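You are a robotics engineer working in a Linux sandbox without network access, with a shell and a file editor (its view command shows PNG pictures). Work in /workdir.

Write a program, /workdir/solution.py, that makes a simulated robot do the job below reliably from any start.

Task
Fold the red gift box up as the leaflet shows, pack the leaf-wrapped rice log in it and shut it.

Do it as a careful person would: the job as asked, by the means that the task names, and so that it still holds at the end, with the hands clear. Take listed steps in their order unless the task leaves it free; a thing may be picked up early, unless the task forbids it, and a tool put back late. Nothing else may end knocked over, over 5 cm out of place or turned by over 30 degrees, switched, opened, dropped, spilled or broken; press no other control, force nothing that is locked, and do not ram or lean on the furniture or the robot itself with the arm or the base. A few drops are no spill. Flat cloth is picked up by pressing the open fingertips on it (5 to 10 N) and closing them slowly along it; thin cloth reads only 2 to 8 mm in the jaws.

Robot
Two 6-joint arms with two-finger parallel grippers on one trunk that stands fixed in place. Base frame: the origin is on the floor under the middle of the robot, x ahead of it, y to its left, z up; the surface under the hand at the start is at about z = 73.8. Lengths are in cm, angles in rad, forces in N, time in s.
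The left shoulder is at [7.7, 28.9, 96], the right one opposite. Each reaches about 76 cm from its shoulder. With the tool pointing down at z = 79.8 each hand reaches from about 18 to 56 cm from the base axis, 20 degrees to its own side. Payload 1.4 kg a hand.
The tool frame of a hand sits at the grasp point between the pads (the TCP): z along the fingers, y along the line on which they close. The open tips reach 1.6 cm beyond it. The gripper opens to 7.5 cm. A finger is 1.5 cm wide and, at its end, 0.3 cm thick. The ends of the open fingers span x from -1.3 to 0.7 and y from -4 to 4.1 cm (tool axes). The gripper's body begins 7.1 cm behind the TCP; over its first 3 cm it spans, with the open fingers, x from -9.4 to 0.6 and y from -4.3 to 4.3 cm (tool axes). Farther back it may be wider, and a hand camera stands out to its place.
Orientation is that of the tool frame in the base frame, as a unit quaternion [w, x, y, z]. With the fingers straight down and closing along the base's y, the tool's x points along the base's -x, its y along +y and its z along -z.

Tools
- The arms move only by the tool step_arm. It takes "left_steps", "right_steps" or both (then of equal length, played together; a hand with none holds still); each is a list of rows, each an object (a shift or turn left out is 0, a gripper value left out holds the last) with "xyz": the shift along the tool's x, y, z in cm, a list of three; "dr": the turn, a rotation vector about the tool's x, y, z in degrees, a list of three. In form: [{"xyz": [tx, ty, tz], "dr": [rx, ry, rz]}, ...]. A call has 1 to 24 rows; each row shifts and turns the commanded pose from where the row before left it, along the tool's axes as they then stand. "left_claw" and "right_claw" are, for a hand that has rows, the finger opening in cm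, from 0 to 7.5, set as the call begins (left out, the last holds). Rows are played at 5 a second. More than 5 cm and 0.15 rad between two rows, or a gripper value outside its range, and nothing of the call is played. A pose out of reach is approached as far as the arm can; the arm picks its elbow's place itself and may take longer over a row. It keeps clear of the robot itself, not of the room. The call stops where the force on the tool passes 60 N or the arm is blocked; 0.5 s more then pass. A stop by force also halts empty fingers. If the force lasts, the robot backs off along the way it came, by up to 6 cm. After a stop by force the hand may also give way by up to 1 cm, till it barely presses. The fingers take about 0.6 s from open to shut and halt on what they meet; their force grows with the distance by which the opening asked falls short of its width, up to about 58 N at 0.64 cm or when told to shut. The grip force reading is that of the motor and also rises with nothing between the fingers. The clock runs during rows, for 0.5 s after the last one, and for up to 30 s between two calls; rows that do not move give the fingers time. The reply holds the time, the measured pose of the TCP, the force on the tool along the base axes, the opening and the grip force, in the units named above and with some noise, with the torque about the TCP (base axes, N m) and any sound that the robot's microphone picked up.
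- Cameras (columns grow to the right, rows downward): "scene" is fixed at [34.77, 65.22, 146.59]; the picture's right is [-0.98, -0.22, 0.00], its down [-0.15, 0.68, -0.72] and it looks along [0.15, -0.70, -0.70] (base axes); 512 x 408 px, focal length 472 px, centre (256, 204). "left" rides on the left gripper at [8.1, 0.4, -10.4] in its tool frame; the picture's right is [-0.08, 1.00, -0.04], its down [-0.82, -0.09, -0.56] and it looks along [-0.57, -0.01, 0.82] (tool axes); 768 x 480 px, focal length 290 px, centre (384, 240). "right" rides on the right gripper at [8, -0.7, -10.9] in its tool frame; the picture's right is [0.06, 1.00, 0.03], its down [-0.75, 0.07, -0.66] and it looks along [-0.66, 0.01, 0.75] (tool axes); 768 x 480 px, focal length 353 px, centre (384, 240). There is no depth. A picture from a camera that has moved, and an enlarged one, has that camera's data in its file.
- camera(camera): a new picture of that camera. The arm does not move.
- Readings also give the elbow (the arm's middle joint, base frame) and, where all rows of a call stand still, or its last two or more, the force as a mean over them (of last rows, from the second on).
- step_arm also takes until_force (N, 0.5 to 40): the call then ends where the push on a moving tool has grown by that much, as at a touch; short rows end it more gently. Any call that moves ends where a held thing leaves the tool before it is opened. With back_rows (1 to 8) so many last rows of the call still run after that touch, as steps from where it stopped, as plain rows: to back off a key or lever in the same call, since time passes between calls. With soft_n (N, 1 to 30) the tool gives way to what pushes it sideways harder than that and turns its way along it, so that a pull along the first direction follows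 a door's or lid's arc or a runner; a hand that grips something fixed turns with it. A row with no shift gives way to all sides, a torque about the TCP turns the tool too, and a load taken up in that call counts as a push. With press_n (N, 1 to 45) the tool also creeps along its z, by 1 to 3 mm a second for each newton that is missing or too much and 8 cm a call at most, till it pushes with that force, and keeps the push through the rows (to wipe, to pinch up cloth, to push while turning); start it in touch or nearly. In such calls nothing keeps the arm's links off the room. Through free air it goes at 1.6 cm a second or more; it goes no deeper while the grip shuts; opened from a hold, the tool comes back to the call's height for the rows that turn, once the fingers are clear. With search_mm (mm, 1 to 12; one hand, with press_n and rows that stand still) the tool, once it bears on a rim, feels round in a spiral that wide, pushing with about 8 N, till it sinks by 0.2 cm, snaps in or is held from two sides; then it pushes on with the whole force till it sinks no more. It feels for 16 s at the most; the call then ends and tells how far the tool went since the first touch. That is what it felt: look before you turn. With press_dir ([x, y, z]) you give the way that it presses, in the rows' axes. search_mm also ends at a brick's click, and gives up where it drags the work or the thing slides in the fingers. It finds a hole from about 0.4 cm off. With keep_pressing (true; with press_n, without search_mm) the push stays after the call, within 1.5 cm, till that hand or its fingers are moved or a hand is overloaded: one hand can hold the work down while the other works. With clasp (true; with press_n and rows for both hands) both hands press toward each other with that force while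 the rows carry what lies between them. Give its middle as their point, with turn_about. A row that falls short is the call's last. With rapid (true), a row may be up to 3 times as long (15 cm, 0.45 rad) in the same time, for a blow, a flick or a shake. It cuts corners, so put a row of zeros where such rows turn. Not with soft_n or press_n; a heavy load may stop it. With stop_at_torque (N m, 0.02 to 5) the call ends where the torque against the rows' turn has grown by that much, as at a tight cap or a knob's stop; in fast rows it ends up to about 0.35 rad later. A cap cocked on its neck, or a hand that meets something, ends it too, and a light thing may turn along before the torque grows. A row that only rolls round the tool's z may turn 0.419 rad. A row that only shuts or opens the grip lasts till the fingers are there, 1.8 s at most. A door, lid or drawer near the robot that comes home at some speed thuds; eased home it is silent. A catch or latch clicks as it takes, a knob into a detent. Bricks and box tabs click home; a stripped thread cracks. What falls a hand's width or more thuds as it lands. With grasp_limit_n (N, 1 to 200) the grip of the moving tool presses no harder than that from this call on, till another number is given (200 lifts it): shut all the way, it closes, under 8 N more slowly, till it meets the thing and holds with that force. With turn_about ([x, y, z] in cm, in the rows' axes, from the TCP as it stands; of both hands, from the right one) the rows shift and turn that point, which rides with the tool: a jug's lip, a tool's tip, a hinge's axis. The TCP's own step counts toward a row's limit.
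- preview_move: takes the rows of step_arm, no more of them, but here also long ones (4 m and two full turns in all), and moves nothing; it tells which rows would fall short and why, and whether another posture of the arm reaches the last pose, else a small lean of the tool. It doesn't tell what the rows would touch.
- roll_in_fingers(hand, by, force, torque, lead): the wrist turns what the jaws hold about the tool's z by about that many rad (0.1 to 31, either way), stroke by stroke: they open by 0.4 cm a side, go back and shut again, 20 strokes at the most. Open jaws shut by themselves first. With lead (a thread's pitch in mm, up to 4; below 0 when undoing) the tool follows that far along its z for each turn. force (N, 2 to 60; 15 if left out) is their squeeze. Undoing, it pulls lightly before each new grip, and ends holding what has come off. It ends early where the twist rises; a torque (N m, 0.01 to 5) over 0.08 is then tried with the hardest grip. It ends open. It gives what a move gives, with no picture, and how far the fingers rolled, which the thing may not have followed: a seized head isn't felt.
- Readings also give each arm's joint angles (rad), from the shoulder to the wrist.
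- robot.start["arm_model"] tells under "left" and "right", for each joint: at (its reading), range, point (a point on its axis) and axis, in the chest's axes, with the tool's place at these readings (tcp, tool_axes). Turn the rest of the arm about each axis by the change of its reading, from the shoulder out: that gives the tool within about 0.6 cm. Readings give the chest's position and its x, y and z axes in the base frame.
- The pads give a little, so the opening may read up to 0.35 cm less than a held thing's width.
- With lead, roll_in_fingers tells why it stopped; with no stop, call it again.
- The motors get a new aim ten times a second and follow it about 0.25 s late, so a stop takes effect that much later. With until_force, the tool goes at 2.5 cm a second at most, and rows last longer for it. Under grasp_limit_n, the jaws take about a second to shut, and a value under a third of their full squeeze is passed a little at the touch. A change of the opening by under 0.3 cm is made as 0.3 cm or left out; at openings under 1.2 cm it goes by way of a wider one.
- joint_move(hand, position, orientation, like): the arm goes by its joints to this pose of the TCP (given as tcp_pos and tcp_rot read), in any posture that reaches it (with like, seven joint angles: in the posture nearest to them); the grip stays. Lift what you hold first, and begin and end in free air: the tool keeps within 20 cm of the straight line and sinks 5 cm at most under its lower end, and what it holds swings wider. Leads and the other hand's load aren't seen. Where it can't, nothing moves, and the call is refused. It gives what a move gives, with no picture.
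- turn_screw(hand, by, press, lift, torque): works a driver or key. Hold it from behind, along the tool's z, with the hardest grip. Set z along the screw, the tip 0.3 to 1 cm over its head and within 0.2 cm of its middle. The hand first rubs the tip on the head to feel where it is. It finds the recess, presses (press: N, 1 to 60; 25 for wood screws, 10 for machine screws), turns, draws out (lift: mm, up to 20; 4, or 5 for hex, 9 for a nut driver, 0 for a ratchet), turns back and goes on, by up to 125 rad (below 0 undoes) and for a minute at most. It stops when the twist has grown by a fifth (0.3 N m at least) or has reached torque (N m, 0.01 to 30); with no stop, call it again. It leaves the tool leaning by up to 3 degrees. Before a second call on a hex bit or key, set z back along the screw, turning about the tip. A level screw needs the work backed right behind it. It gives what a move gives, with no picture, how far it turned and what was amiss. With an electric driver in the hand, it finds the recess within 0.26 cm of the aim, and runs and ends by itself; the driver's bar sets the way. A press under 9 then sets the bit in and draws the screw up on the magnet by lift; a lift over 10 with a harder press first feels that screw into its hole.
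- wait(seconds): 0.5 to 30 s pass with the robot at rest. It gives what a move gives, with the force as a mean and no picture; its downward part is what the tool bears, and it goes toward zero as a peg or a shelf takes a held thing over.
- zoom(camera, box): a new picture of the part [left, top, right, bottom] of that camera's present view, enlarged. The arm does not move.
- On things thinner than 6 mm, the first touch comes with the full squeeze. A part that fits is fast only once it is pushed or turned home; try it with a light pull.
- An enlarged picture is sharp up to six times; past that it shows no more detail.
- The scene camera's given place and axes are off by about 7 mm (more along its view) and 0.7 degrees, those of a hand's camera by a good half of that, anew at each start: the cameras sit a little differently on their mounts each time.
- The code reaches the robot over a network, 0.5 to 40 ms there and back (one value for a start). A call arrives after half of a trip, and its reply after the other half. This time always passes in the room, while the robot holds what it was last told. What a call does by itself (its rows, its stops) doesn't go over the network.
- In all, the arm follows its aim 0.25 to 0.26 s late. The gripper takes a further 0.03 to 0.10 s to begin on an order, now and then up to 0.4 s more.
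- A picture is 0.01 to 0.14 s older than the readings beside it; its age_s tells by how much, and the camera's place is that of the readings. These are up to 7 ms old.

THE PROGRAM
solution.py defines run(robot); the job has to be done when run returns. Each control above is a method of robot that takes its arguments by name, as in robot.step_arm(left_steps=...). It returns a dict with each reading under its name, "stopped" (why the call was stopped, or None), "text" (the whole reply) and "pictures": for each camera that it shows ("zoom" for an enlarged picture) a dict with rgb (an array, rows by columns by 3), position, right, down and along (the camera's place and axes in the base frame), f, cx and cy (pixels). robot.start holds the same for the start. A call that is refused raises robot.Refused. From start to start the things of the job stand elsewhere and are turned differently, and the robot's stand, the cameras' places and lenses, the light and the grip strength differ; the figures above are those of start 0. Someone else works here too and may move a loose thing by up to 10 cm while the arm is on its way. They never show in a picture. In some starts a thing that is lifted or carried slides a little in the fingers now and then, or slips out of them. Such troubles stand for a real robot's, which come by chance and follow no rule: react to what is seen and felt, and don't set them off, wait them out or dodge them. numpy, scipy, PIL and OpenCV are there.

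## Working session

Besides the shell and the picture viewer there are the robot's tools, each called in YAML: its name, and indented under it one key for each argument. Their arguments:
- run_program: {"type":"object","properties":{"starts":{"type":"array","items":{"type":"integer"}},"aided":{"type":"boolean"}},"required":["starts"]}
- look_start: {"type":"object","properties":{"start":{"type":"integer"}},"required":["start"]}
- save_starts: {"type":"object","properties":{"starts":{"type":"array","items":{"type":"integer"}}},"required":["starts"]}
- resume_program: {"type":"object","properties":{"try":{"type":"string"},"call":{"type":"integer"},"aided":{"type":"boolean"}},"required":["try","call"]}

Start 0 reads:
time: 0.0
left_tcp_pos: [31.6, 10.87, 95.34]
left_tcp_rot: [0.003, 0.002, 1.0, -0.005]
left_contact_force: [0.7, -0.2, -0.2]
left_moment: [-0.03, -0.02, -0.01]
left_grip_width: 7.5
left_grip_force: 0.0
left_joint angles: [0.564, 0.314, 0.0, 1.566, 1.251, 1.564, 0.562]
left_elbow: [14.6, 24.59, 121.1]
right_tcp_pos: [35.66, -17.21, 95.25]
right_tcp_rot: [0.001, 0.002, 1.0, 0.004]
right_contact_force: [-1.0, -0.6, -0.1]
right_moment: [0.05, -0.04, 0.03]
right_grip_width: 7.5
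right_grip_force: 0.0
right_joint angles: [0.356, 0.353, 0.0, 1.518, 1.265, 1.566, 0.36]
right_elbow: [16.41, -26.1, 120.8]
chest position: [0.01, 0.0, 96.0]
chest axes: [[1.0, -0.0004, 0.0], [0.0004, 1.0, 0.0], [0.0, 0.0, 1.0]]
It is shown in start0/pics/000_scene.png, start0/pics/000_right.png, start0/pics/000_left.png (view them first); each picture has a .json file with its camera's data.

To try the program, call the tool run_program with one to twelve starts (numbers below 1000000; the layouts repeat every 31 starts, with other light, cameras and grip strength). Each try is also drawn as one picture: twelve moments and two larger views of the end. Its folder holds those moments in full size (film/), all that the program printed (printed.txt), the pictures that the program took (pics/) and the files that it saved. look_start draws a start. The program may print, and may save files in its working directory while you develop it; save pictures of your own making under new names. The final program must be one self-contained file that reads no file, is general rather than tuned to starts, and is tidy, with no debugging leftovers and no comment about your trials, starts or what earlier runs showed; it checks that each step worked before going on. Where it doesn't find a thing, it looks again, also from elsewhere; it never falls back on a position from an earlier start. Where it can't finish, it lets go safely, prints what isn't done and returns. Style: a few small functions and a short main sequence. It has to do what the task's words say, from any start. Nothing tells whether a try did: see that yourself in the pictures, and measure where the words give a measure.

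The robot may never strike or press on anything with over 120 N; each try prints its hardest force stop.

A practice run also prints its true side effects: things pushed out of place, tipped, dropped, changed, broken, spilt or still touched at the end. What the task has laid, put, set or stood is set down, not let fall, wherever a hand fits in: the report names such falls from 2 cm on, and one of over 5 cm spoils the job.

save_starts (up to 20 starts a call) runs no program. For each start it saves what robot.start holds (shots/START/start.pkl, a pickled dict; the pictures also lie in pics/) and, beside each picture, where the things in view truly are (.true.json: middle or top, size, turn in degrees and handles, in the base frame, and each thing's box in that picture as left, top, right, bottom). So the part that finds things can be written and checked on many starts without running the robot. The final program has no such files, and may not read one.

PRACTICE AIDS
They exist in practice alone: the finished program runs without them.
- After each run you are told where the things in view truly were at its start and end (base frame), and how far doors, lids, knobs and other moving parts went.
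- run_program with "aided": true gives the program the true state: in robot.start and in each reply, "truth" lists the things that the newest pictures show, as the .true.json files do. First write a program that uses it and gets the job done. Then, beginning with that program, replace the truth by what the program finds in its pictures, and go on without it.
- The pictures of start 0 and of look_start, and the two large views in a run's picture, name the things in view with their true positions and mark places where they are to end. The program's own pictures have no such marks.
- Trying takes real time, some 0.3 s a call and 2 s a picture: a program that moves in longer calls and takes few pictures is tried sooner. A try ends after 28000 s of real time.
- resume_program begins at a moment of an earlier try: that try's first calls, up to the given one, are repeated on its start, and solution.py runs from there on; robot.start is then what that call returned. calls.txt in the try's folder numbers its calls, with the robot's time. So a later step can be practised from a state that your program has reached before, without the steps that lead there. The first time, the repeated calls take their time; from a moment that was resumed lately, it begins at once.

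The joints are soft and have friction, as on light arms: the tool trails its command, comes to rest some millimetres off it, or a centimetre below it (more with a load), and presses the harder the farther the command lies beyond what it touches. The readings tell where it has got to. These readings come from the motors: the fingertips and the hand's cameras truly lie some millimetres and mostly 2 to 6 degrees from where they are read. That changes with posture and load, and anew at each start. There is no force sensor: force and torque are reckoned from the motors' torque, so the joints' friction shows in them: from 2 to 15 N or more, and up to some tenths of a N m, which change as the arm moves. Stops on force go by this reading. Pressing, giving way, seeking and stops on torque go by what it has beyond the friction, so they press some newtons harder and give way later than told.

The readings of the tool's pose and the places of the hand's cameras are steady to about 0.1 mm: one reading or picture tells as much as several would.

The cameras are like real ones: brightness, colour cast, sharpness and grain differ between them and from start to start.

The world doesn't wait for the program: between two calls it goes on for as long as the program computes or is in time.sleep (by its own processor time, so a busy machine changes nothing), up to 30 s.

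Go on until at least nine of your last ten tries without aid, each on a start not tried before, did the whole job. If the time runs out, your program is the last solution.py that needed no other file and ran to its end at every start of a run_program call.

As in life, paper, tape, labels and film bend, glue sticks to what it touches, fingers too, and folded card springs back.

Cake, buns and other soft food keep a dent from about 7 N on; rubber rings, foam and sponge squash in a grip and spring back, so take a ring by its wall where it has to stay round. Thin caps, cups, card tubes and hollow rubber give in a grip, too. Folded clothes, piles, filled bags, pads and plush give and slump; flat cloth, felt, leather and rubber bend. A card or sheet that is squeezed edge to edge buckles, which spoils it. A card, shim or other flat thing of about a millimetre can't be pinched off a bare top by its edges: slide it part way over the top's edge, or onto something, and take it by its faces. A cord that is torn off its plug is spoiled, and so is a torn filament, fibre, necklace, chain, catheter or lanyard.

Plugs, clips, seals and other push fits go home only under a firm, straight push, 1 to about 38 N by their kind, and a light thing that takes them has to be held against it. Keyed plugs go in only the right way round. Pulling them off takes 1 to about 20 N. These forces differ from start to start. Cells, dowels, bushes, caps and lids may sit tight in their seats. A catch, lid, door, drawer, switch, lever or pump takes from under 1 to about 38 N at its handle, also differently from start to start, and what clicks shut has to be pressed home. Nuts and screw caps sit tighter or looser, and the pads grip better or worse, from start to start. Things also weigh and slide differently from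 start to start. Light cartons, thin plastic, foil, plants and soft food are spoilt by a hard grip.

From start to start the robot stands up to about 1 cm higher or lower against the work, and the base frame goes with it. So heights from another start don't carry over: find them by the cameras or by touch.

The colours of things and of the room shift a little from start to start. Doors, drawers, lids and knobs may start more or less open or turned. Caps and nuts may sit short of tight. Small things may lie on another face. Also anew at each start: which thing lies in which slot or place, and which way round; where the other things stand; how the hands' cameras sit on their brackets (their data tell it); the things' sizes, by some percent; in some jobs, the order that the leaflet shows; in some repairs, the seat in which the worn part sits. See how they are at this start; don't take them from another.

```bash
cd /workdir && ls -laR . | head -50 && cat start0/pics/*.json; nproc; free -g; python3 -c "import numpy, scipy, cv2, PIL; print(numpy.__version__, scipy.__version__, cv2.__version__, PIL.__version__)"
```

```text
.:
total 16
drwxr-xr-x  4 agent agent 4096 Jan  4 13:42 .
drwxr-xr-x 22 root  root  4096 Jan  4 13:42 ..
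drwxr-xr-x  2 agent agent 4096 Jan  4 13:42 pics
drwxr-xr-x  3 agent agent 4096 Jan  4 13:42 start0

./pics:
total 8
drwxr-xr-x 2 agent agent 4096 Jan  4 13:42 .
drwxr-xr-x 4 agent agent 4096 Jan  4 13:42 ..

./start0:
total 12
drwxr-xr-x 3 agent agent 4096 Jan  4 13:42 .
drwxr-xr-x 4 agent agent 4096 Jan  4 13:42 ..
drwxr-xr-x 2 agent agent 4096 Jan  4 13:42 pics

./start0/pics:
total 1340
drwxr-xr-x 2 agent agent   4096 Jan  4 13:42 .
drwxr-xr-x 3 agent agent   4096 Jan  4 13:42 ..
-rw-r--r-- 1 agent agent    195 Jan  1  1970 000_left.json
-rw-r--r-- 1 agent agent 533001 Jan  1  1970 000_left.png
-rw-r--r-- 1 agent agent    196 Jan  1  1970 000_right.json
-rw-r--r-- 1 agent agent 484971 Jan  1  1970 000_right.png
-rw-r--r-- 1 agent agent    197 Jan  1  1970 000_scene.json
-rw-r--r-- 1 agent agent 326321 Jan  1  1970 000_scene.png
{"position": [23.46, 11.54, 105.63], "right": [0.0795, 0.9962, 0.0339], "down": [0.8177, -0.0847, 0.5693], "along": [0.57, -0.0175, -0.8214], "f": 290.0, "cx": 384.0, "cy": 240.0, "age_s": 0.019}{"position": [27.76, -18.0, 106.03], "right": [-0.0564, 0.998, -0.0279], "down": [0.7495, 0.0608, 0.6593], "along": [0.6597, 0.0163, -0.7514], "f": 353.4, "cx": 384.0, "cy": 240.0, "age_s": 0.043}{"position": [34.77, 65.22, 146.59], "right": [-0.9765, -0.2154, 0.0], "down": [-0.1498, 0.6794, -0.7183], "along": [0.1547, -0.7014, -0.6958], "f": 471.9, "cx": 256.0, "cy": 204.0, "age_s": 0.028}2
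               total        used        free      shared  buff/cache   available
Mem:               3           0           3           0           0           3
Swap:              0           0           0
2.3.5 1.16.1 4.12.0 12.3.0
```

View /workdir/start0/pics/000_scene.png

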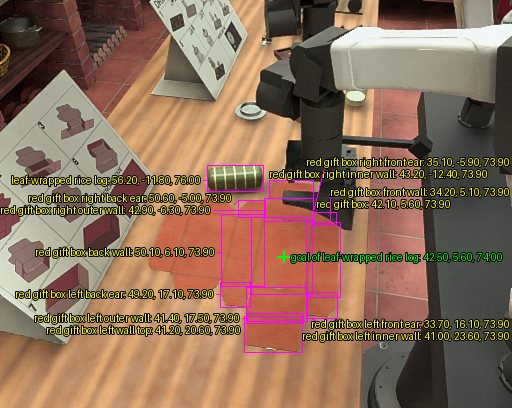

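View /workdir/start0/pics/000_right.png

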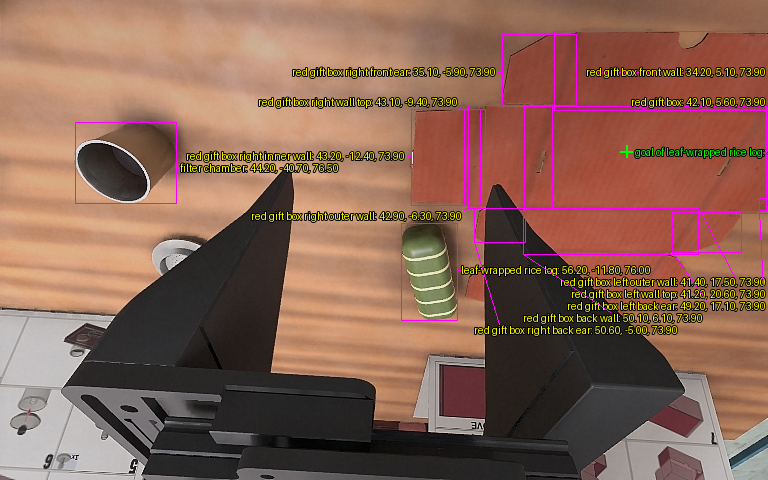

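View /workdir/start0/pics/000_left.png

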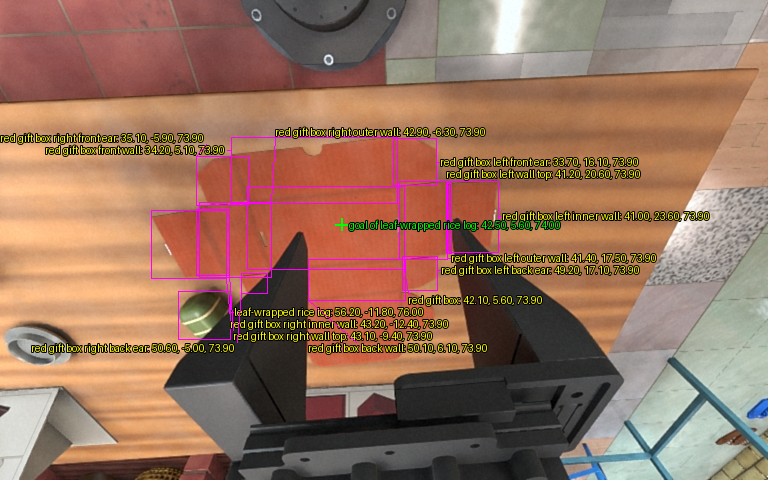

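save_starts:
  starts: [0,1,2,3,4,5,6,7,8,9,10,11,12,13,14,15,16,17,18,19]

```text
shots/0: start.pkl, pics/000_scene.true.json, pics/000_right.true.json, pics/000_left.true.json
shots/1: start.pkl, pics/000_scene.true.json, pics/000_right.true.json, pics/000_left.true.json
shots/2: start.pkl, pics/000_scene.true.json, pics/000_right.true.json, pics/000_left.true.json
shots/3: start.pkl, pics/000_scene.true.json, pics/000_right.true.json, pics/000_left.true.json
shots/4: start.pkl, pics/000_scene.true.json, pics/000_right.true.json, pics/000_left.true.json
shots/5: start.pkl, pics/000_scene.true.json, pics/000_right.true.json, pics/000_left.true.json
shots/6: start.pkl, pics/000_scene.true.json, pics/000_right.true.json, pics/000_left.true.json
shots/7: start.pkl, pics/000_scene.true.json, pics/000_right.true.json, pics/000_left.true.json
shots/8: start.pkl, pics/000_scene.true.json, pics/000_right.true.json, pics/000_left.true.json
shots/9: start.pkl, pics/000_scene.true.json, pics/000_right.true.json, pics/000_left.true.json
shots/10: start.pkl, pics/000_scene.true.json, pics/000_right.true.json, pics/000_left.true.json
shots/11: start.pkl, pics/000_scene.true.json, pics/000_right.true.json, pics/000_left.true.json
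shots/12: start.pkl, pics/000_scene.true.json, pics/000_right.true.json, pics/000_left.true.json
shots/13: start.pkl, pics/000_scene.true.json, pics/000_right.true.json, pics/000_left.true.json
shots/14: start.pkl, pics/000_scene.true.json, pics/000_right.true.json, pics/000_left.true.json
shots/15: start.pkl, pics/000_scene.true.json, pics/000_right.true.json, pics/000_left.true.json
shots/16: start.pkl, pics/000_scene.true.json, pics/000_right.true.json, pics/000_left.true.json
shots/17: start.pkl, pics/000_scene.true.json, pics/000_right.true.json, pics/000_left.true.json
shots/18: start.pkl, pics/000_scene.true.json, pics/000_right.true.json, pics/000_left.true.json
shots/19: start.pkl, pics/000_scene.true.json, pics/000_right.true.json, pics/000_left.true.json
```

save_starts:
  starts: [20,21,22,23,24,25,26,27,28,29,30]

```text
shots/20: start.pkl, pics/000_scene.true.json, pics/000_right.true.json, pics/000_left.true.json
shots/21: start.pkl, pics/000_scene.true.json, pics/000_right.true.json, pics/000_left.true.json
shots/22: start.pkl, pics/000_scene.true.json, pics/000_right.true.json, pics/000_left.true.json
shots/23: start.pkl, pics/000_scene.true.json, pics/000_right.true.json, pics/000_left.true.json
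shots/24: start.pkl, pics/000_scene.true.json, pics/000_right.true.json, pics/000_left.true.json
shots/25: start.pkl, pics/000_scene.true.json, pics/000_right.true.json, pics/000_left.true.json
shots/26: start.pkl, pics/000_scene.true.json, pics/000_right.true.json, pics/000_left.true.json
shots/27: start.pkl, pics/000_scene.true.json, pics/000_right.true.json, pics/000_left.true.json
shots/28: start.pkl, pics/000_scene.true.json, pics/000_right.true.json, pics/000_left.true.json
shots/29: start.pkl, pics/000_scene.true.json, pics/000_right.true.json, pics/000_left.true.json
shots/30: start.pkl, pics/000_scene.true.json, pics/000_right.true.json, pics/000_left.true.json
```

```bash
cd /workdir && ls -R shots/0 && cat shots/0/pics/000_scene.true.json; echo; python3 -c "
import pickle
d=pickle.load(open('shots/0/start.pkl','rb'))
for k,v in d.items():
    if k=='pictures':
        for c,p in v.items(): print(c,{a:(b if a!='rgb' else b.shape) for a,b in p.items()})
    else: print(k,':',v)
"
```

```text
shots/0:
pics
start.pkl

shots/0/pics:
000_left.json
000_left.png
000_left.true.json
000_right.json
000_right.png
000_right.true.json
000_scene.json
000_scene.png
000_scene.true.json
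{"time_s": 0.0, "things": [{"name": "red gift box", "centre": [42.1, 5.6, 73.9], "size": [18.1, 10.2, 0.2], "yaw": -86.0, "tilt": 0, "foot_top_z": [73.8, 74.0], "box": [251, 217, 312, 294]}, {"name": "leaf-wrapped rice log", "centre": [56.2, -11.8, 76.0], "size": [4.6, 12.5, 4.4], "yaw": -72.0, "tilt": 0, "foot_top_z": [73.8, 78.2], "box": [207, 165, 263, 191]}, {"name": "red gift box inside", "top": [42.5, 5.6, 74.0], "size": [14.2, 7.6], "yaw": -86.0}, {"name": "red gift box left front ear", "centre": [33.7, 16.1, 73.9], "handles": [[34.0, 17.8, 73.9]], "moves": "turns", "axis": [1.0, 0.06, 0.0], "pivot": [33.6, 13.9, 73.9], "now": -0.0, "shut_open": [90.0, 0.0], "box": [306, 292, 337, 318]}, {"name": "red gift box front wall", "centre": [34.2, 5.1, 73.9], "moves": "turns", "axis": [-0.06, 1.0, 0.0], "pivot": [37.1, 5.3, 73.9], "now": -0.0, "shut_open": [90.0, 0.0], "box": [306, 222, 340, 297]}, {"name": "red gift box right inner wall", "centre": [43.2, -12.4, 73.9], "handles": [[43.4, -14.5, 73.9]], "moves": "turns", "axis": [-1.0, -0.06, 0.0], "pivot": [43.1, -9.7, 73.9], "now": -0.0, "shut_open": [90.0, 0.0], "box": [269, 180, 313, 198]}, {"name": "red gift box right wall top", "centre": [43.1, -9.4, 73.9], "moves": "turns", "axis": [-1.0, -0.06, 0.0], "pivot": [43.0, -9.2, 73.9], "now": -0.0, "shut_open": [90.0, 0.0]}, {"name": "red gift box left outer wall", "centre": [41.4, 17.5, 73.9], "moves": "turns", "axis": [1.0, 0.06, 0.0], "pivot": [41.6, 14.6, 73.9], "now": -0.0, "shut_open": [90.0, 0.0], "box": [246, 287, 307, 321]}, {"name": "red gift box right front ear", "centre": [35.1, -5.9, 73.9], "handles": [[35.5, -7.6, 73.9]], "moves": "turns", "axis": [-1.0, -0.06, 0.0], "pivot": [34.7, -3.7, 73.9], "now": -0.0, "shut_open": [90.0, 0.0], "box": [313, 212, 336,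 225]}, {"name": "red gift box left wall top", "centre": [41.2, 20.6, 73.9], "moves": "turns", "axis": [1.0, 0.06, 0.0], "pivot": [41.2, 20.3, 73.9], "now": -0.0, "shut_open": [90.0, 0.0], "box": [247, 313, 303, 323]}, {"name": "red gift box right outer wall", "centre": [42.9, -6.3, 73.9], "moves": "turns", "axis": [-1.0, -0.06, 0.0], "pivot": [42.7, -3.5, 73.9], "now": -0.0, "shut_open": [90.0, 0.0], "box": [264, 198, 313, 221]}, {"name": "red gift box left inner wall", "centre": [41.0, 23.6, 73.9], "handles": [[40.9, 25.6, 73.9]], "moves": "turns", "axis": [1.0, 0.06, 0.0], "pivot": [41.2, 20.8, 73.9], "now": -0.0, "shut_open": [90.0, 0.0], "box": [244, 316, 302, 352]}, {"name": "red gift box left back ear", "centre": [49.2, 17.1, 73.9], "handles": [[48.8, 18.7, 73.9]], "moves": "turns", "axis": [1.0, 0.06, 0.0], "pivot": [49.6, 14.9, 73.9], "now": -0.0, "shut_open": [90.0, 0.0], "box": [220, 282, 250, 307]}, {"name": "red gift box back wall", "centre": [50.1, 6.1, 73.9], "moves": "turns", "axis": [0.06, -1.0, 0.0], "pivot": [47.2, 5.9, 73.9], "now": -0.0, "shut_open": [90.0, 0.0], "box": [221, 214, 264, 286]}, {"name": "red gift box right back ear", "centre": [50.6, -5.0, 73.9], "handles": [[50.3, -6.7, 73.9]], "moves": "turns", "axis": [-1.0, -0.06, 0.0], "pivot": [50.7, -2.8, 73.9], "now": -0.0, "shut_open": [90.0, 0.0], "box": [238, 200, 265, 217]}, {"name": "filter chamber", "centre": [44.2, -40.7, 76.5], "size": [5.8, 5.8, 5.5], "yaw": -90.0, "tilt": 0, "foot_top_z": [73.8, 79.3]}]}
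stopped : None
text : time: 0.0
left_tcp_pos: [31.6, 10.87, 95.34]
left_tcp_rot: [0.003, 0.002, 1.0, -0.005]
left_contact_force: [0.7, -0.2, -0.2]
left_moment: [-0.03, -0.02, -0.01]
left_grip_width: 7.5
left_grip_force: 0.0
left_joint angles: [0.564, 0.314, 0.0, 1.566, 1.251, 1.564, 0.562]
left_elbow: [14.6, 24.59, 121.1]
right_tcp_pos: [35.66, -17.21, 95.25]
right_tcp_rot: [0.001, 0.002, 1.0, 0.004]
right_contact_force: [-1.0, -0.6, -0.1]
right_moment: [0.05, -0.04, 0.03]
right_grip_width: 7.5
right_grip_force: 0.0
right_joint angles: [0.356, 0.353, 0.0, 1.518, 1.265, 1.566, 0.36]
right_elbow: [16.41, -26.1, 120.8]
chest position: [0.01, 0.0, 96.0]
chest axes: [[1.0, -0.0004, 0.0], [0.0004, 1.0, 0.0], [0.0, 0.0, 1.0]]
time : 0.0
left_tcp_pos : [31.6, 10.87, 95.34]
left_tcp_rot : [0.003, 0.002, 1.0, -0.005]
left_contact_force : [0.7, -0.2, -0.2]
left_moment : [-0.03, -0.02, -0.01]
left_grip_width : 7.5
left_grip_force : 0.0
left_joint angles : [0.564, 0.314, 0.0, 1.566, 1.251, 1.564, 0.562]
left_elbow : [14.6, 24.59, 121.1]
right_tcp_pos : [35.66, -17.21, 95.25]
right_tcp_rot : [0.001, 0.002, 1.0, 0.004]
right_contact_force : [-1.0, -0.6, -0.1]
right_moment : [0.05, -0.04, 0.03]
right_grip_width : 7.5
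right_grip_force : 0.0
right_joint angles : [0.356, 0.353, 0.0, 1.518, 1.265, 1.566, 0.36]
right_elbow : [16.41, -26.1, 120.8]
chest position : [0.01, 0.0, 96.0]
chest axes : [[1.0, -0.0004, 0.0], [0.0004, 1.0, 0.0], [0.0, 0.0, 1.0]]
scene {'position': array([ 34.77,  65.22, 146.59]), 'right': array([-0.9765, -0.2154,  0.    ]), 'down': array([-0.1498,  0.6794, -0.7183]), 'along': array([ 0.1547, -0.7014, -0.6958]), 'f': 471.9, 'cx': 256.0, 'cy': 204.0, 'age_s': 0.028, 'rgb': (408, 512, 3)}
right {'position': array([ 27.76, -18.  , 106.03]), 'right': array([-0.0564,  0.998 , -0.0279]), 'down': array([0.7495, 0.0608, 0.6593]), 'along': array([ 0.6597,  0.0163, -0.7514]), 'f': 353.4, 'cx': 384.0, 'cy': 240.0, 'age_s': 0.043, 'rgb': (480, 768, 3)}
left {'position': array([ 23.46,  11.54, 105.63]), 'right': array([0.0795, 0.9962, 0.0339]), 'down': array([ 0.8177, -0.0847,  0.5693]), 'along': array([ 0.57  , -0.0175, -0.8214]), 'f': 290.0, 'cx': 384.0, 'cy': 240.0, 'age_s': 0.019, 'rgb': (480, 768, 3)}
arm_model : {'left': {'at': [0.56426, 0.31398, 0.0, 1.56521, 1.25175, 1.56416, 0.56182], 'range': [[-2.58309, 3.01942], [-1.53589, 2.05949], [0.0, 0.0], [0.03491, 3.05433], [-1.53589, 1.53589], [0.03491, 3.10669], [-2.05949, 2.05949]], 'point': [[6.0, 30.0, -4.09], [7.69, 28.93, 0.0], [7.69, 28.93, 0.0], [14.58, 24.57, 25.11], [35.85, 11.11, 23.39], [39.25, 8.96, 16.03], [35.93, 11.03, 12.46]], 'axis': [[0.0, 0.0, -1.0], [0.5348, 0.845, 0.0], [0.0, 0.0, 0.0], [0.5348, 0.845, 0.0], [0.5348, 0.845, 0.0], [0.845, -0.5347, 0.0106], [-0.0054, 0.0114, 0.9999]], 'slides': [False, False, False, False, False, False, False], 'tcp': [31.6, 10.89, -0.66], 'tool_axes': [[-1.0, 0.0024, -0.0054], [0.0025, 0.9999, -0.0113], [0.0054, -0.0114, -0.9999]]}, 'right': {'at': [0.35657, 0.35186, 0.0,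 1.51896, 1.26589, 1.56521, 0.35884], 'range': [[-2.58309, 3.01942], [-1.53589, 2.05949], [0.0, 0.0], [0.03491, 3.05433], [-1.53589, 1.53589], [0.03491, 3.10669], [-2.05949, 2.05949]], 'point': [[6.0, -30.0, -4.09], [7.87, -29.3, 0.0], [7.87, -29.3, 0.0], [16.4, -26.12, 24.78], [40.0, -17.33, 23.27], [43.73, -15.95, 15.89], [40.04, -17.3, 12.34]], 'axis': [[0.0, 0.0, 1.0], [-0.349, 0.9371, 0.0], [0.0, 0.0, 0.0], [-0.349, 0.9371, 0.0], [-0.349, 0.9371, 0.0], [-0.9371, -0.349, -0.0049], [0.0026, 0.0069, -1.0]], 'slides': [False, False, False, False, False, False, False], 'tcp': [35.67, -17.2, -0.77], 'tool_axes': [[-1.0, 0.0024, -0.0026], [0.0023, 1.0, 0.0069], [0.0026, 0.0069, -1.0]]}}
```

```bash
cd /workdir && python3 -c "
from PIL import Image
W,H=512,408
im=Image.new('RGB',(W*4,H*3))
for i in range(12):
    im.paste(Image.open(f'shots/{i}/pics/000_scene.png'),((i%4)*W,(i//4)*H))
im.save('/tmp/m.png')
"
```

```text
(no output)
```

View /tmp/m.png

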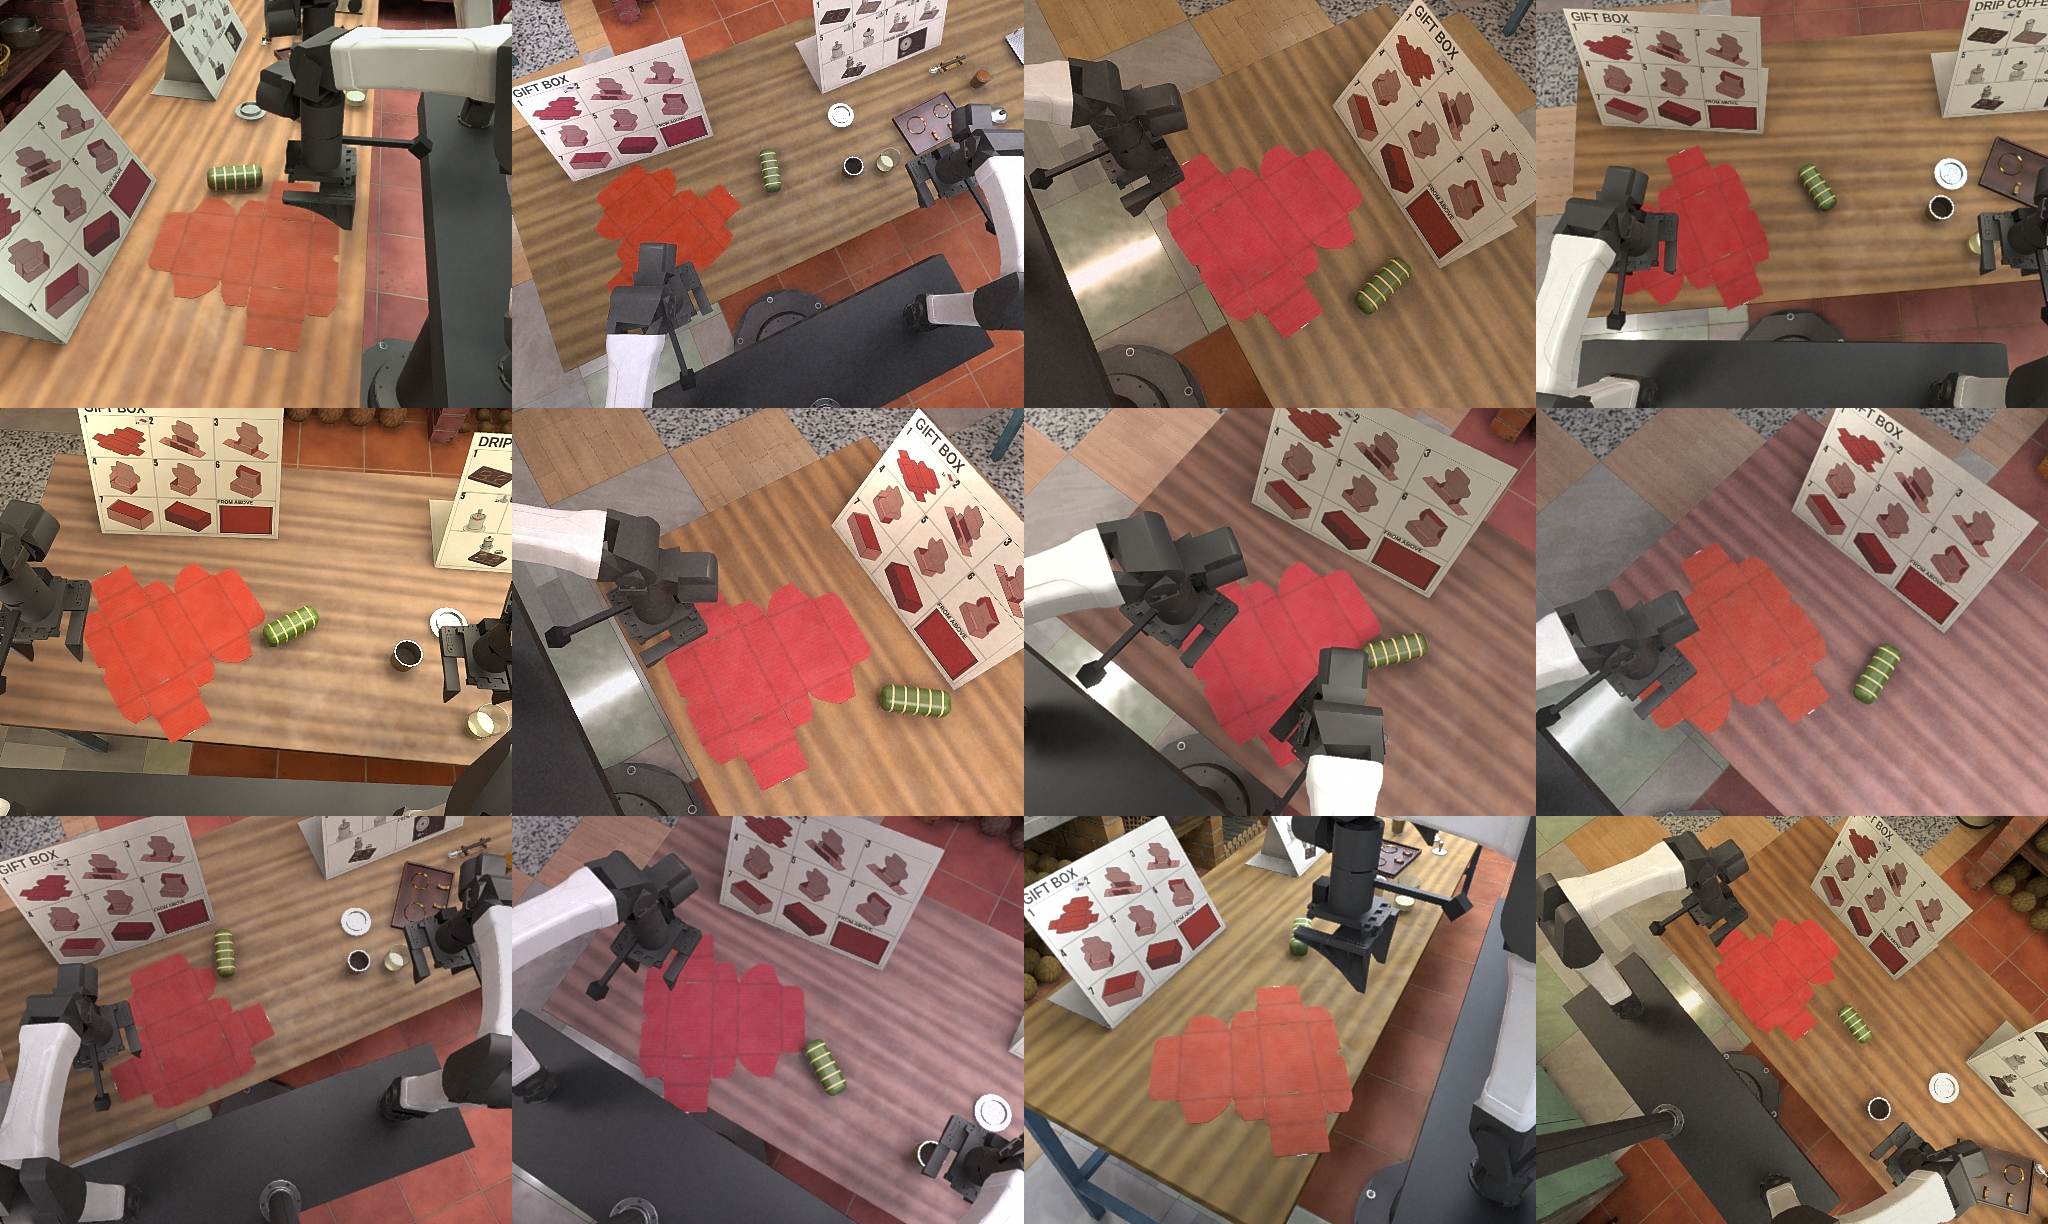

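```bash
cd /workdir && cat > /tmp/tab.py <<'E'
import json,pickle,numpy as np
names=set()
for i in range(31):
    T={}
    for c in ['scene','left','right']:
        for t in json.load(open(f'shots/{i}/pics/000_{c}.true.json'))['things']:
            T[t['name']]=t
    names|=set(T)
    d=pickle.load(open(f'shots/{i}/start.pkl','rb'))
    b=T.get('red gift box');l=T.get('leaf-wrapped rice log')
    bw=T.get('red gift box back wall'); fw=T.get('red gift box front wall')
    v=np.array(bw['centre'])-np.array(b['centre']) if bw else np.array(b['centre'])-np.array(fw['centre'])
    print(i,'box',b['centre'],b['size'],b['yaw'],'back dir %.0f %.1f'%(np.degrees(np.arctan2(v[1],v[0])),np.linalg.norm(v)),'log',l and (l['centre'],l['size'],l['yaw']),'L',d['left_tcp_pos'],'R',d['right_tcp_pos'], 'cam',d['pictures']['scene']['position'],d['pictures']['scene']['f'])
print(sorted(names))
E
python3 /tmp/tab.py
```

```text
0 box [42.1, 5.6, 73.9] [18.1, 10.2, 0.2] -86.0 back dir 4 8.0 log ([56.2, -11.8, 76.0], [4.6, 12.5, 4.4], -72.0) L [31.6, 10.87, 95.34] R [35.66, -17.21, 95.25] cam [ 34.77  65.22 146.59] 471.9
1 box [48.5, 17.8, 73.4] [18.1, 10.2, 0.2] -71.0 back dir 19 7.9 log ([56.4, -15.0, 75.5], [4.6, 12.5, 4.4], -105.0) L [28.56, 17.29, 101.84] R [28.84, -42.25, 98.62] cam [ 28.08   1.3  179.17] 384.4
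2 box [48.2, 11.6, 73.5] [18.1, 10.2, 0.2] -83.0 back dir 7 8.0 log ([67.4, -9.9, 75.6], [4.6, 12.5, 4.4], -75.0) L [32.68, 21.3, 95.01] R [35.23, -49.23, 94.77] cam [ 35.36 -22.38 178.53] 560.5
3 box [43.4, 20.1, 73.6] [18.1, 10.2, 0.2] 25.0 back dir 114 8.0 log ([52.4, -5.6, 75.7], [4.6, 12.5, 4.4], 123.0) L [29.34, 26.49, 98.22] R [29.89, -39.78, 96.71] cam [ 21.42  -0.96 181.34] 441.2
4 box [42.9, 16.5, 74.4] [18.1, 10.2, 0.2] -147.0 back dir -57 8.0 log ([48.1, -14.3, 76.5], [4.6, 12.5, 4.4], 30.0) L [31.74, 23.4, 101.31] R [28.93, -42.32, 95.58] cam [  9.49  -9.36 171.58] 475.3
5 box [43.8, 6.5, 73.2] [18.1, 10.2, 0.2] -95.0 back dir -5 7.9 log ([69.2, -15.1, 75.3], [4.6, 12.5, 4.4], 52.0) L [31.11, 12.29, 94.76] R [26.47, -45.78, 101.47] cam [ 31.78 -23.95 176.12] 560.5
6 box [39.5, 6.3, 73.5] [18.1, 10.2, 0.2] -115.0 back dir -25 8.0 log ([57.0, -15.2, 75.6], [4.6, 12.5, 4.4], -130.0) L [31.08, 12.0, 99.58] R [30.73, -13.0, 94.94] cam [ 29.22 -10.14 168.02] 493.9
7 box [57.2, 23.4, 75.1] [18.1, 10.2, 0.2] 79.0 back dir 169 7.9 log ([67.1, -1.6, 77.2], [4.6, 12.5, 4.4], 101.0) L [32.6, 22.48, 100.7] R [29.91, -39.99, 96.36] cam [ 37.    -6.65 183.94] 560.5
8 box [33.5, 9.3, 74.0] [18.1, 10.2, 0.2] -85.0 back dir 5 7.9 log ([54.9, -6.5, 76.1], [4.6, 12.5, 4.4], -104.0) L [33.41, 21.14, 94.9] R [28.15, -43.42, 100.25] cam [ 17.76  -2.12 178.74] 405.5
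9 box [34.0, 15.9, 75.0] [18.1, 10.2, 0.2] -149.0 back dir -59 7.9 log ([39.8, -15.7, 77.1], [4.6, 12.5, 4.4], 148.0) L [33.91, 19.98, 96.44] R [29.32, -41.6, 96.28] cam [ 18.92 -13.75 176.35] 463.6
10 box [43.4, 14.4, 73.9] [18.1, 10.2, 0.2] -57.0 back dir 33 7.9 log ([57.0, -20.9, 76.0], [4.6, 12.5, 4.4], 19.0) L [29.47, 15.83, 102.2] R [35.03, -49.0, 95.29] cam [ 18.26  66.36 141.83] 458.7
11 box [40.0, 15.8, 74.1] [18.1, 10.2, 0.2] -92.0 back dir -1 8.0 log ([51.9, -12.9, 76.2], [4.6, 12.5, 4.4], -5.0) L [34.02, 27.76, 98.09] R [29.0, -42.25, 94.72] cam [ 24.64 -14.5  176.47] 336.4
12 box [45.3, 14.3, 74.3] [18.1, 10.2, 0.2] -17.0 back dir 72 8.0 log ([67.2, -3.7, 76.4], [4.6, 12.5, 4.4], 162.0) L [28.63, 17.05, 98.39] R [28.79, -42.07, 95.49] cam [  1.89 109.43 206.18] 560.5
13 box [49.3, 11.5, 74.8] [18.1, 10.2, 0.2] -6.0 back dir 84 8.0 log ([55.3, -7.7, 76.9], [4.6, 12.5, 4.4], 57.0) L [28.63, 17.16, 99.31] R [27.92, -43.34, 95.86] cam [ 30.85 -26.84 178.02] 560.5
14 box [49.0, 2.4, 73.9] [18.1, 10.2, 0.2] 28.0 back dir 118 7.9 log ([53.5, -17.8, 76.0], [4.6, 12.5, 4.4], -115.0) L [26.94, 45.12, 101.63] R [33.64, -20.69, 95.32] cam [ 29.34  21.77 174.6 ] 468.8
15 box [54.5, 19.5, 73.1] [18.1, 10.2, 0.2] 44.0 back dir 133 8.0 log ([66.4, -16.8, 75.2], [4.6, 12.5, 4.4], 93.0) L [33.97, 20.06, 94.46] R [36.5, -47.36, 94.56] cam [ 28.67 -14.19 186.28] 560.5
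16 box [38.5, 12.0, 73.2] [18.1, 10.2, 0.2] 7.0 back dir 96 8.1 log ([51.7, -5.2, 75.3], [4.6, 12.5, 4.4], 40.0) L [33.56, 20.95, 97.62] R [36.27, -47.05, 94.5] cam [ 21.47  -1.15 186.  ] 427.5
17 box [36.3, 6.3, 73.7] [18.1, 10.2, 0.2] -95.0 back dir -5 7.9 log ([46.0, -20.4, 75.8], [4.6, 12.5, 4.4], 148.0) L [30.24, 14.14, 99.91] R [32.49, -52.64, 95.15] cam [ 18.   -34.48 173.56] 560.5
18 box [51.4, -1.0, 73.6] [18.1, 10.2, 0.2] 30.0 back dir 120 8.0 log ([54.4, -21.0, 75.7], [4.6, 12.5, 4.4], -126.0) L [26.29, 7.27, 97.9] R [30.09, -55.4, 95.02] cam [ 43.67  55.08 151.4 ] 419.5
19 box [46.8, 1.7, 74.7] [18.1, 10.2, 0.2] -44.0 back dir 46 8.0 log ([58.4, -22.4, 76.8], [4.6, 12.5, 4.4], -39.0) L [32.2, 9.25, 96.04] R [24.69, -47.98, 98.17] cam [ 31.54 -29.64 178.44] 482.0
20 box [42.4, 15.8, 74.8] [18.1, 10.2, 0.2] -119.0 back dir -29 7.9 log ([57.2, -12.5, 76.9], [4.6, 12.5, 4.4], -154.0) L [30.5, 25.0, 96.26] R [28.63, -42.17, 95.84] cam [-19.77 -55.67 191.42] 560.5Traceback (most recent call last):
  File "/tmp/tab.py", line 12, in <module>
    v=np.array(bw['centre'])-np.array(b['centre']) if bw else np.array(b['centre'])-np.array(fw['centre'])
                                                                                             ~~^^^^^^^^^^
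TypeError: 'NoneType' object is not subscriptable
```

```bash
cd /workdir && cat > /tmp/tab.py <<'E'
import json,pickle,numpy as np
names={}
for i in range(31):
    T={}
    for c in ['scene','left','right']:
        for t in json.load(open(f'shots/{i}/pics/000_{c}.true.json'))['things']:
            T[t['name']]=t
    for n in T: names.setdefault(n,[]).append(i)
    d=pickle.load(open(f'shots/{i}/start.pkl','rb'))
    b=T.get('red gift box');l=T.get('leaf-wrapped rice log')
    print(i,'box',b['centre'],b['size'],'back',b['yaw']+90,'log',l and (l['centre'],l['size'],l['yaw']), [ (n,t.get('centre')) for n,t in T.items() if not n.startswith('red') and not n.startswith('leaf-') and 'centre' in t and t['centre'][1]>-45])
for n in names: print(n,names[n])
E
python3 /tmp/tab.py; python3 -c "
from PIL import Image
W,H=512,408
im=Image.new('RGB',(W*4,H*5))
for i in range(19):
    im.paste(Image.open(f'shots/{i+12}/pics/000_scene.png'),((i%4)*W,(i//4)*H))
im.resize((1640,1632)).save('/tmp/m.png')
"
```

```text
0 box [42.1, 5.6, 73.9] [18.1, 10.2, 0.2] back 4.0 log ([56.2, -11.8, 76.0], [4.6, 12.5, 4.4], -72.0) [('filter chamber', [44.2, -40.7, 76.5])]
1 box [48.5, 17.8, 73.4] [18.1, 10.2, 0.2] back 19.0 log ([56.4, -15.0, 75.5], [4.6, 12.5, 4.4], -105.0) [('filter chamber', [47.1, -36.4, 75.9])]
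2 box [48.2, 11.6, 73.5] [18.1, 10.2, 0.2] back 7.0 log ([67.4, -9.9, 75.6], [4.6, 12.5, 4.4], -75.0) [('filter chamber', [54.0, -43.1, 76.0])]
3 box [43.4, 20.1, 73.6] [18.1, 10.2, 0.2] back 115.0 log ([52.4, -5.6, 75.7], [4.6, 12.5, 4.4], 123.0) [('glass with sweet milk', [38.6, -44.0, 77.6]), ('filter chamber', [46.7, -34.8, 76.2])]
4 box [42.9, 16.5, 74.4] [18.1, 10.2, 0.2] back -57.0 log ([48.1, -14.3, 76.5], [4.6, 12.5, 4.4], 30.0) [('filter chamber', [41.9, -37.8, 76.9])]
5 box [43.8, 6.5, 73.2] [18.1, 10.2, 0.2] back -5.0 log ([69.2, -15.1, 75.3], [4.6, 12.5, 4.4], 52.0) []
6 box [39.5, 6.3, 73.5] [18.1, 10.2, 0.2] back -25.0 log ([57.0, -15.2, 75.6], [4.6, 12.5, 4.4], -130.0) []
7 box [57.2, 23.4, 75.1] [18.1, 10.2, 0.2] back 169.0 log ([67.1, -1.6, 77.2], [4.6, 12.5, 4.4], 101.0) [('filter chamber', [53.3, -37.3, 77.7])]
8 box [33.5, 9.3, 74.0] [18.1, 10.2, 0.2] back 5.0 log ([54.9, -6.5, 76.1], [4.6, 12.5, 4.4], -104.0) [('filter chamber', [40.9, -37.7, 76.5])]
9 box [34.0, 15.9, 75.0] [18.1, 10.2, 0.2] back -59.0 log ([39.8, -15.7, 77.1], [4.6, 12.5, 4.4], 148.0) [('filter chamber', [34.9, -42.4, 77.5])]
10 box [43.4, 14.4, 73.9] [18.1, 10.2, 0.2] back 33.0 log ([57.0, -20.9, 76.0], [4.6, 12.5, 4.4], 19.0) []
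11 box [40.0, 15.8, 74.1] [18.1, 10.2, 0.2] back -2.0 log ([51.9, -12.9, 76.2], [4.6, 12.5, 4.4], -5.0) [('filter chamber', [39.7, -34.9, 76.9])]
12 box [45.3, 14.3, 74.3] [18.1, 10.2, 0.2] back 73.0 log ([67.2, -3.7, 76.4], [4.6, 12.5, 4.4], 162.0) [('glass with sweet milk', [31.7, -39.8, 78.5]), ('filter chamber', [45.3, -32.1, 77.0]), ('filter plate', [58.2, -43.4, 75.3])]
13 box [49.3, 11.5, 74.8] [18.1, 10.2, 0.2] back 84.0 log ([55.3, -7.7, 76.9], [4.6, 12.5, 4.4], 57.0) [('filter chamber', [45.0, -33.2, 77.2]), ('filter plate', [63.3, -44.1, 75.7])]
14 box [49.0, 2.4, 73.9] [18.1, 10.2, 0.2] back 118.0 log ([53.5, -17.8, 76.0], [4.6, 12.5, 4.4], -115.0) []
15 box [54.5, 19.5, 73.1] [18.1, 10.2, 0.2] back 134.0 log ([66.4, -16.8, 75.2], [4.6, 12.5, 4.4], 93.0) [('filter chamber', [48.3, -40.2, 75.7])]
16 box [38.5, 12.0, 73.2] [18.1, 10.2, 0.2] back 97.0 log ([51.7, -5.2, 75.3], [4.6, 12.5, 4.4], 40.0) [('filter chamber', [42.0, -33.1, 75.7]), ('filter plate', [50.2, -37.2, 74.1])]
17 box [36.3, 6.3, 73.7] [18.1, 10.2, 0.2] back -5.0 log ([46.0, -20.4, 75.8], [4.6, 12.5, 4.4], 148.0) []
18 box [51.4, -1.0, 73.6] [18.1, 10.2, 0.2] back 120.0 log ([54.4, -21.0, 75.7], [4.6, 12.5, 4.4], -126.0) [('filter chamber', [44.2, -42.8, 76.2])]
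19 box [46.8, 1.7, 74.7] [18.1, 10.2, 0.2] back 46.0 log ([58.4, -22.4, 76.8], [4.6, 12.5, 4.4], -39.0) []
20 box [42.4, 15.8, 74.8] [18.1, 10.2, 0.2] back -29.0 log ([57.2, -12.5, 76.9], [4.6, 12.5, 4.4], -154.0) [('filter chamber', [35.6, -34.4, 77.3])]
21 box [48.1, 6.6, 74.0] [18.1, 10.2, 0.2] back 1.0 log ([69.9, -12.1, 76.1], [4.6, 12.5, 4.4], -17.0) []
22 box [51.3, 6.0, 73.9] [18.1, 10.2, 0.2] back 217.0 log ([68.3, -17.3, 76.0], [4.6, 12.5, 4.4], -110.0) [('glass with sweet milk', [35.3, -44.1, 77.9]), ('filter chamber', [46.6, -36.0, 76.4]), ('filter plate', [53.4, -44.0, 74.8])]
23 box [53.6, 9.0, 73.9] [18.1, 10.2, 0.2] back 109.0 log ([56.5, -16.2, 75.9], [4.6, 12.5, 4.4], 44.0) []
24 box [46.8, 22.2, 73.3] [18.1, 10.2, 0.2] back 42.0 log ([56.7, -19.7, 75.4], [4.6, 12.5, 4.4], -175.0) [('glass with sweet milk', [35.2, -38.9, 77.0]), ('filter chamber', [45.3, -36.5, 75.7])]
25 box [40.6, 5.2, 73.9] [18.1, 10.2, 0.2] back -13.0 log ([63.2, -14.6, 76.0], [4.6, 12.5, 4.4], 40.0) []
26 box [43.8, 4.2, 74.3] [18.1, 10.2, 0.2] back 131.0 log ([53.8, -23.6, 76.4], [4.6, 12.5, 4.4], 16.0) []
27 box [55.3, 8.5, 73.6] [18.1, 10.2, 0.2] back 211.0 log ([67.9, -16.1, 75.6], [4.6, 12.5, 4.4], 73.0) [('filter chamber', [57.2, -42.3, 75.9])]
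28 box [48.3, 23.0, 73.4] [18.1, 10.2, 0.2] back 72.0 log ([39.6, -4.3, 75.4], [4.6, 12.5, 4.4], 89.0) [('filter chamber', [40.1, -32.5, 75.9]), ('filter plate', [59.9, -43.2, 74.3])]
29 box [42.2, -1.0, 73.3] [18.1, 10.2, 0.2] back 94.0 log ([72.3, -10.6, 75.4], [4.6, 12.5, 4.4], -101.0) []
30 box [41.6, 17.1, 74.3] [18.1, 10.2, 0.2] back 86.0 log ([53.1, -7.7, 76.4], [4.6, 12.5, 4.4], 142.0) [('filter chamber', [38.3, -37.7, 76.7])]
red gift box [0, 1, 2, 3, 4, 5, 6, 7, 8, 9, 10, 11, 12, 13, 14, 15, 16, 17, 18, 19, 20, 21, 22, 23, 24, 25, 26, 27, 28, 29, 30]
leaf-wrapped rice log [0, 1, 2, 3, 4, 5, 6, 7, 8, 9, 10, 11, 12, 13, 14, 15, 16, 17, 18, 19, 20, 21, 22, 23, 24, 25, 26, 27, 28, 29, 30]
red gift box inside [0, 1, 2, 3, 4, 5, 6, 7, 8, 9, 10, 11, 12, 13, 14, 15, 16, 17, 18, 19, 20, 21, 22, 23, 24, 25, 26, 27, 28, 29, 30]
red gift box left front ear [0, 1, 2, 3, 4, 5, 6, 8, 9, 10, 11, 12, 13, 14, 15, 17, 19, 20, 21, 23, 24, 25, 28, 29, 30]
red gift box front wall [0, 1, 2, 4, 5, 6, 8, 9, 10, 11, 12, 13, 14, 17, 19, 20, 24, 25, 26, 27, 28, 29, 30]
red gift box right inner wall [0, 4, 6, 22, 27]
red gift box right wall top [0, 1, 4, 5, 6, 9, 20, 22, 24, 25, 27]
red gift box left outer wall [0, 1, 2, 3, 4, 5, 6, 7, 8, 9, 10, 11, 12, 13, 14, 15, 16, 17, 18, 19, 20, 23, 24, 25, 26, 28, 29, 30]
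red gift box right front ear [0, 1, 2, 4, 5, 6, 9, 10, 11, 14, 17, 19, 20, 22, 24, 25, 27, 29]
red gift box left wall top [0, 1, 2, 3, 5, 6, 7, 8, 9, 10, 11, 12, 13, 14, 15, 16, 17, 18, 19, 20, 21, 23, 24, 25, 26, 28, 29, 30]
red gift box right outer wall [0, 1, 2, 4, 5, 6, 7, 8, 9, 10, 11, 17, 19, 20, 22, 24, 25, 26, 27]
red gift box left inner wall [0, 1, 2, 3, 5, 6, 7, 8, 9, 10, 11, 12, 13, 14, 15, 17, 18, 19, 20, 21, 23, 24, 25, 26, 28, 29, 30]
red gift box left back ear [0, 1, 2, 3, 5, 6, 7, 8, 9, 10, 11, 12, 13, 14, 15, 16, 17, 18, 19, 20, 23, 24, 25, 26, 28, 29, 30]
red gift box back wall [0, 1, 2, 3, 4, 5, 6, 7, 8, 9, 10, 11, 12, 13, 14, 15, 16, 17, 18, 19, 20, 22, 23, 24, 25, 26, 27, 28, 29, 30]
red gift box right back ear [0, 3, 4, 5, 6, 7, 8, 9, 16, 22, 23, 25, 26, 27]
filter chamber [0, 1, 2, 3, 4, 5, 7, 8, 9, 10, 11, 12, 13, 14, 15, 16, 17, 18, 19, 20, 21, 22, 23, 24, 25, 27, 28, 29, 30]
glass with sweet milk [1, 2, 3, 4, 5, 7, 8, 9, 10, 11, 12, 13, 14, 15, 16, 17, 18, 19, 20, 21, 22, 23, 24, 25, 26, 27, 28, 30]
coffee serving tray [1, 2, 4, 10, 12, 15, 16, 17, 18, 21, 22, 28]
filter plate [2, 4, 10, 12, 13, 15, 16, 17, 18, 20, 21, 22, 28, 30]
red gift box left lid wing [3, 7, 8, 11, 12, 13, 14, 15, 16, 18, 19, 23, 24, 26, 27, 28, 29, 30]
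red gift box lid [3, 7, 8, 11, 12, 13, 14, 15, 16, 18, 19, 22, 23, 26, 27, 28, 29, 30]
red gift box tuck flap [3, 7, 13, 14, 15, 16, 18, 22, 23, 26, 27, 29, 30]
red gift box right lid wing [3, 6, 7, 16, 18, 22, 23, 26, 27, 29]
filter press [21]
```

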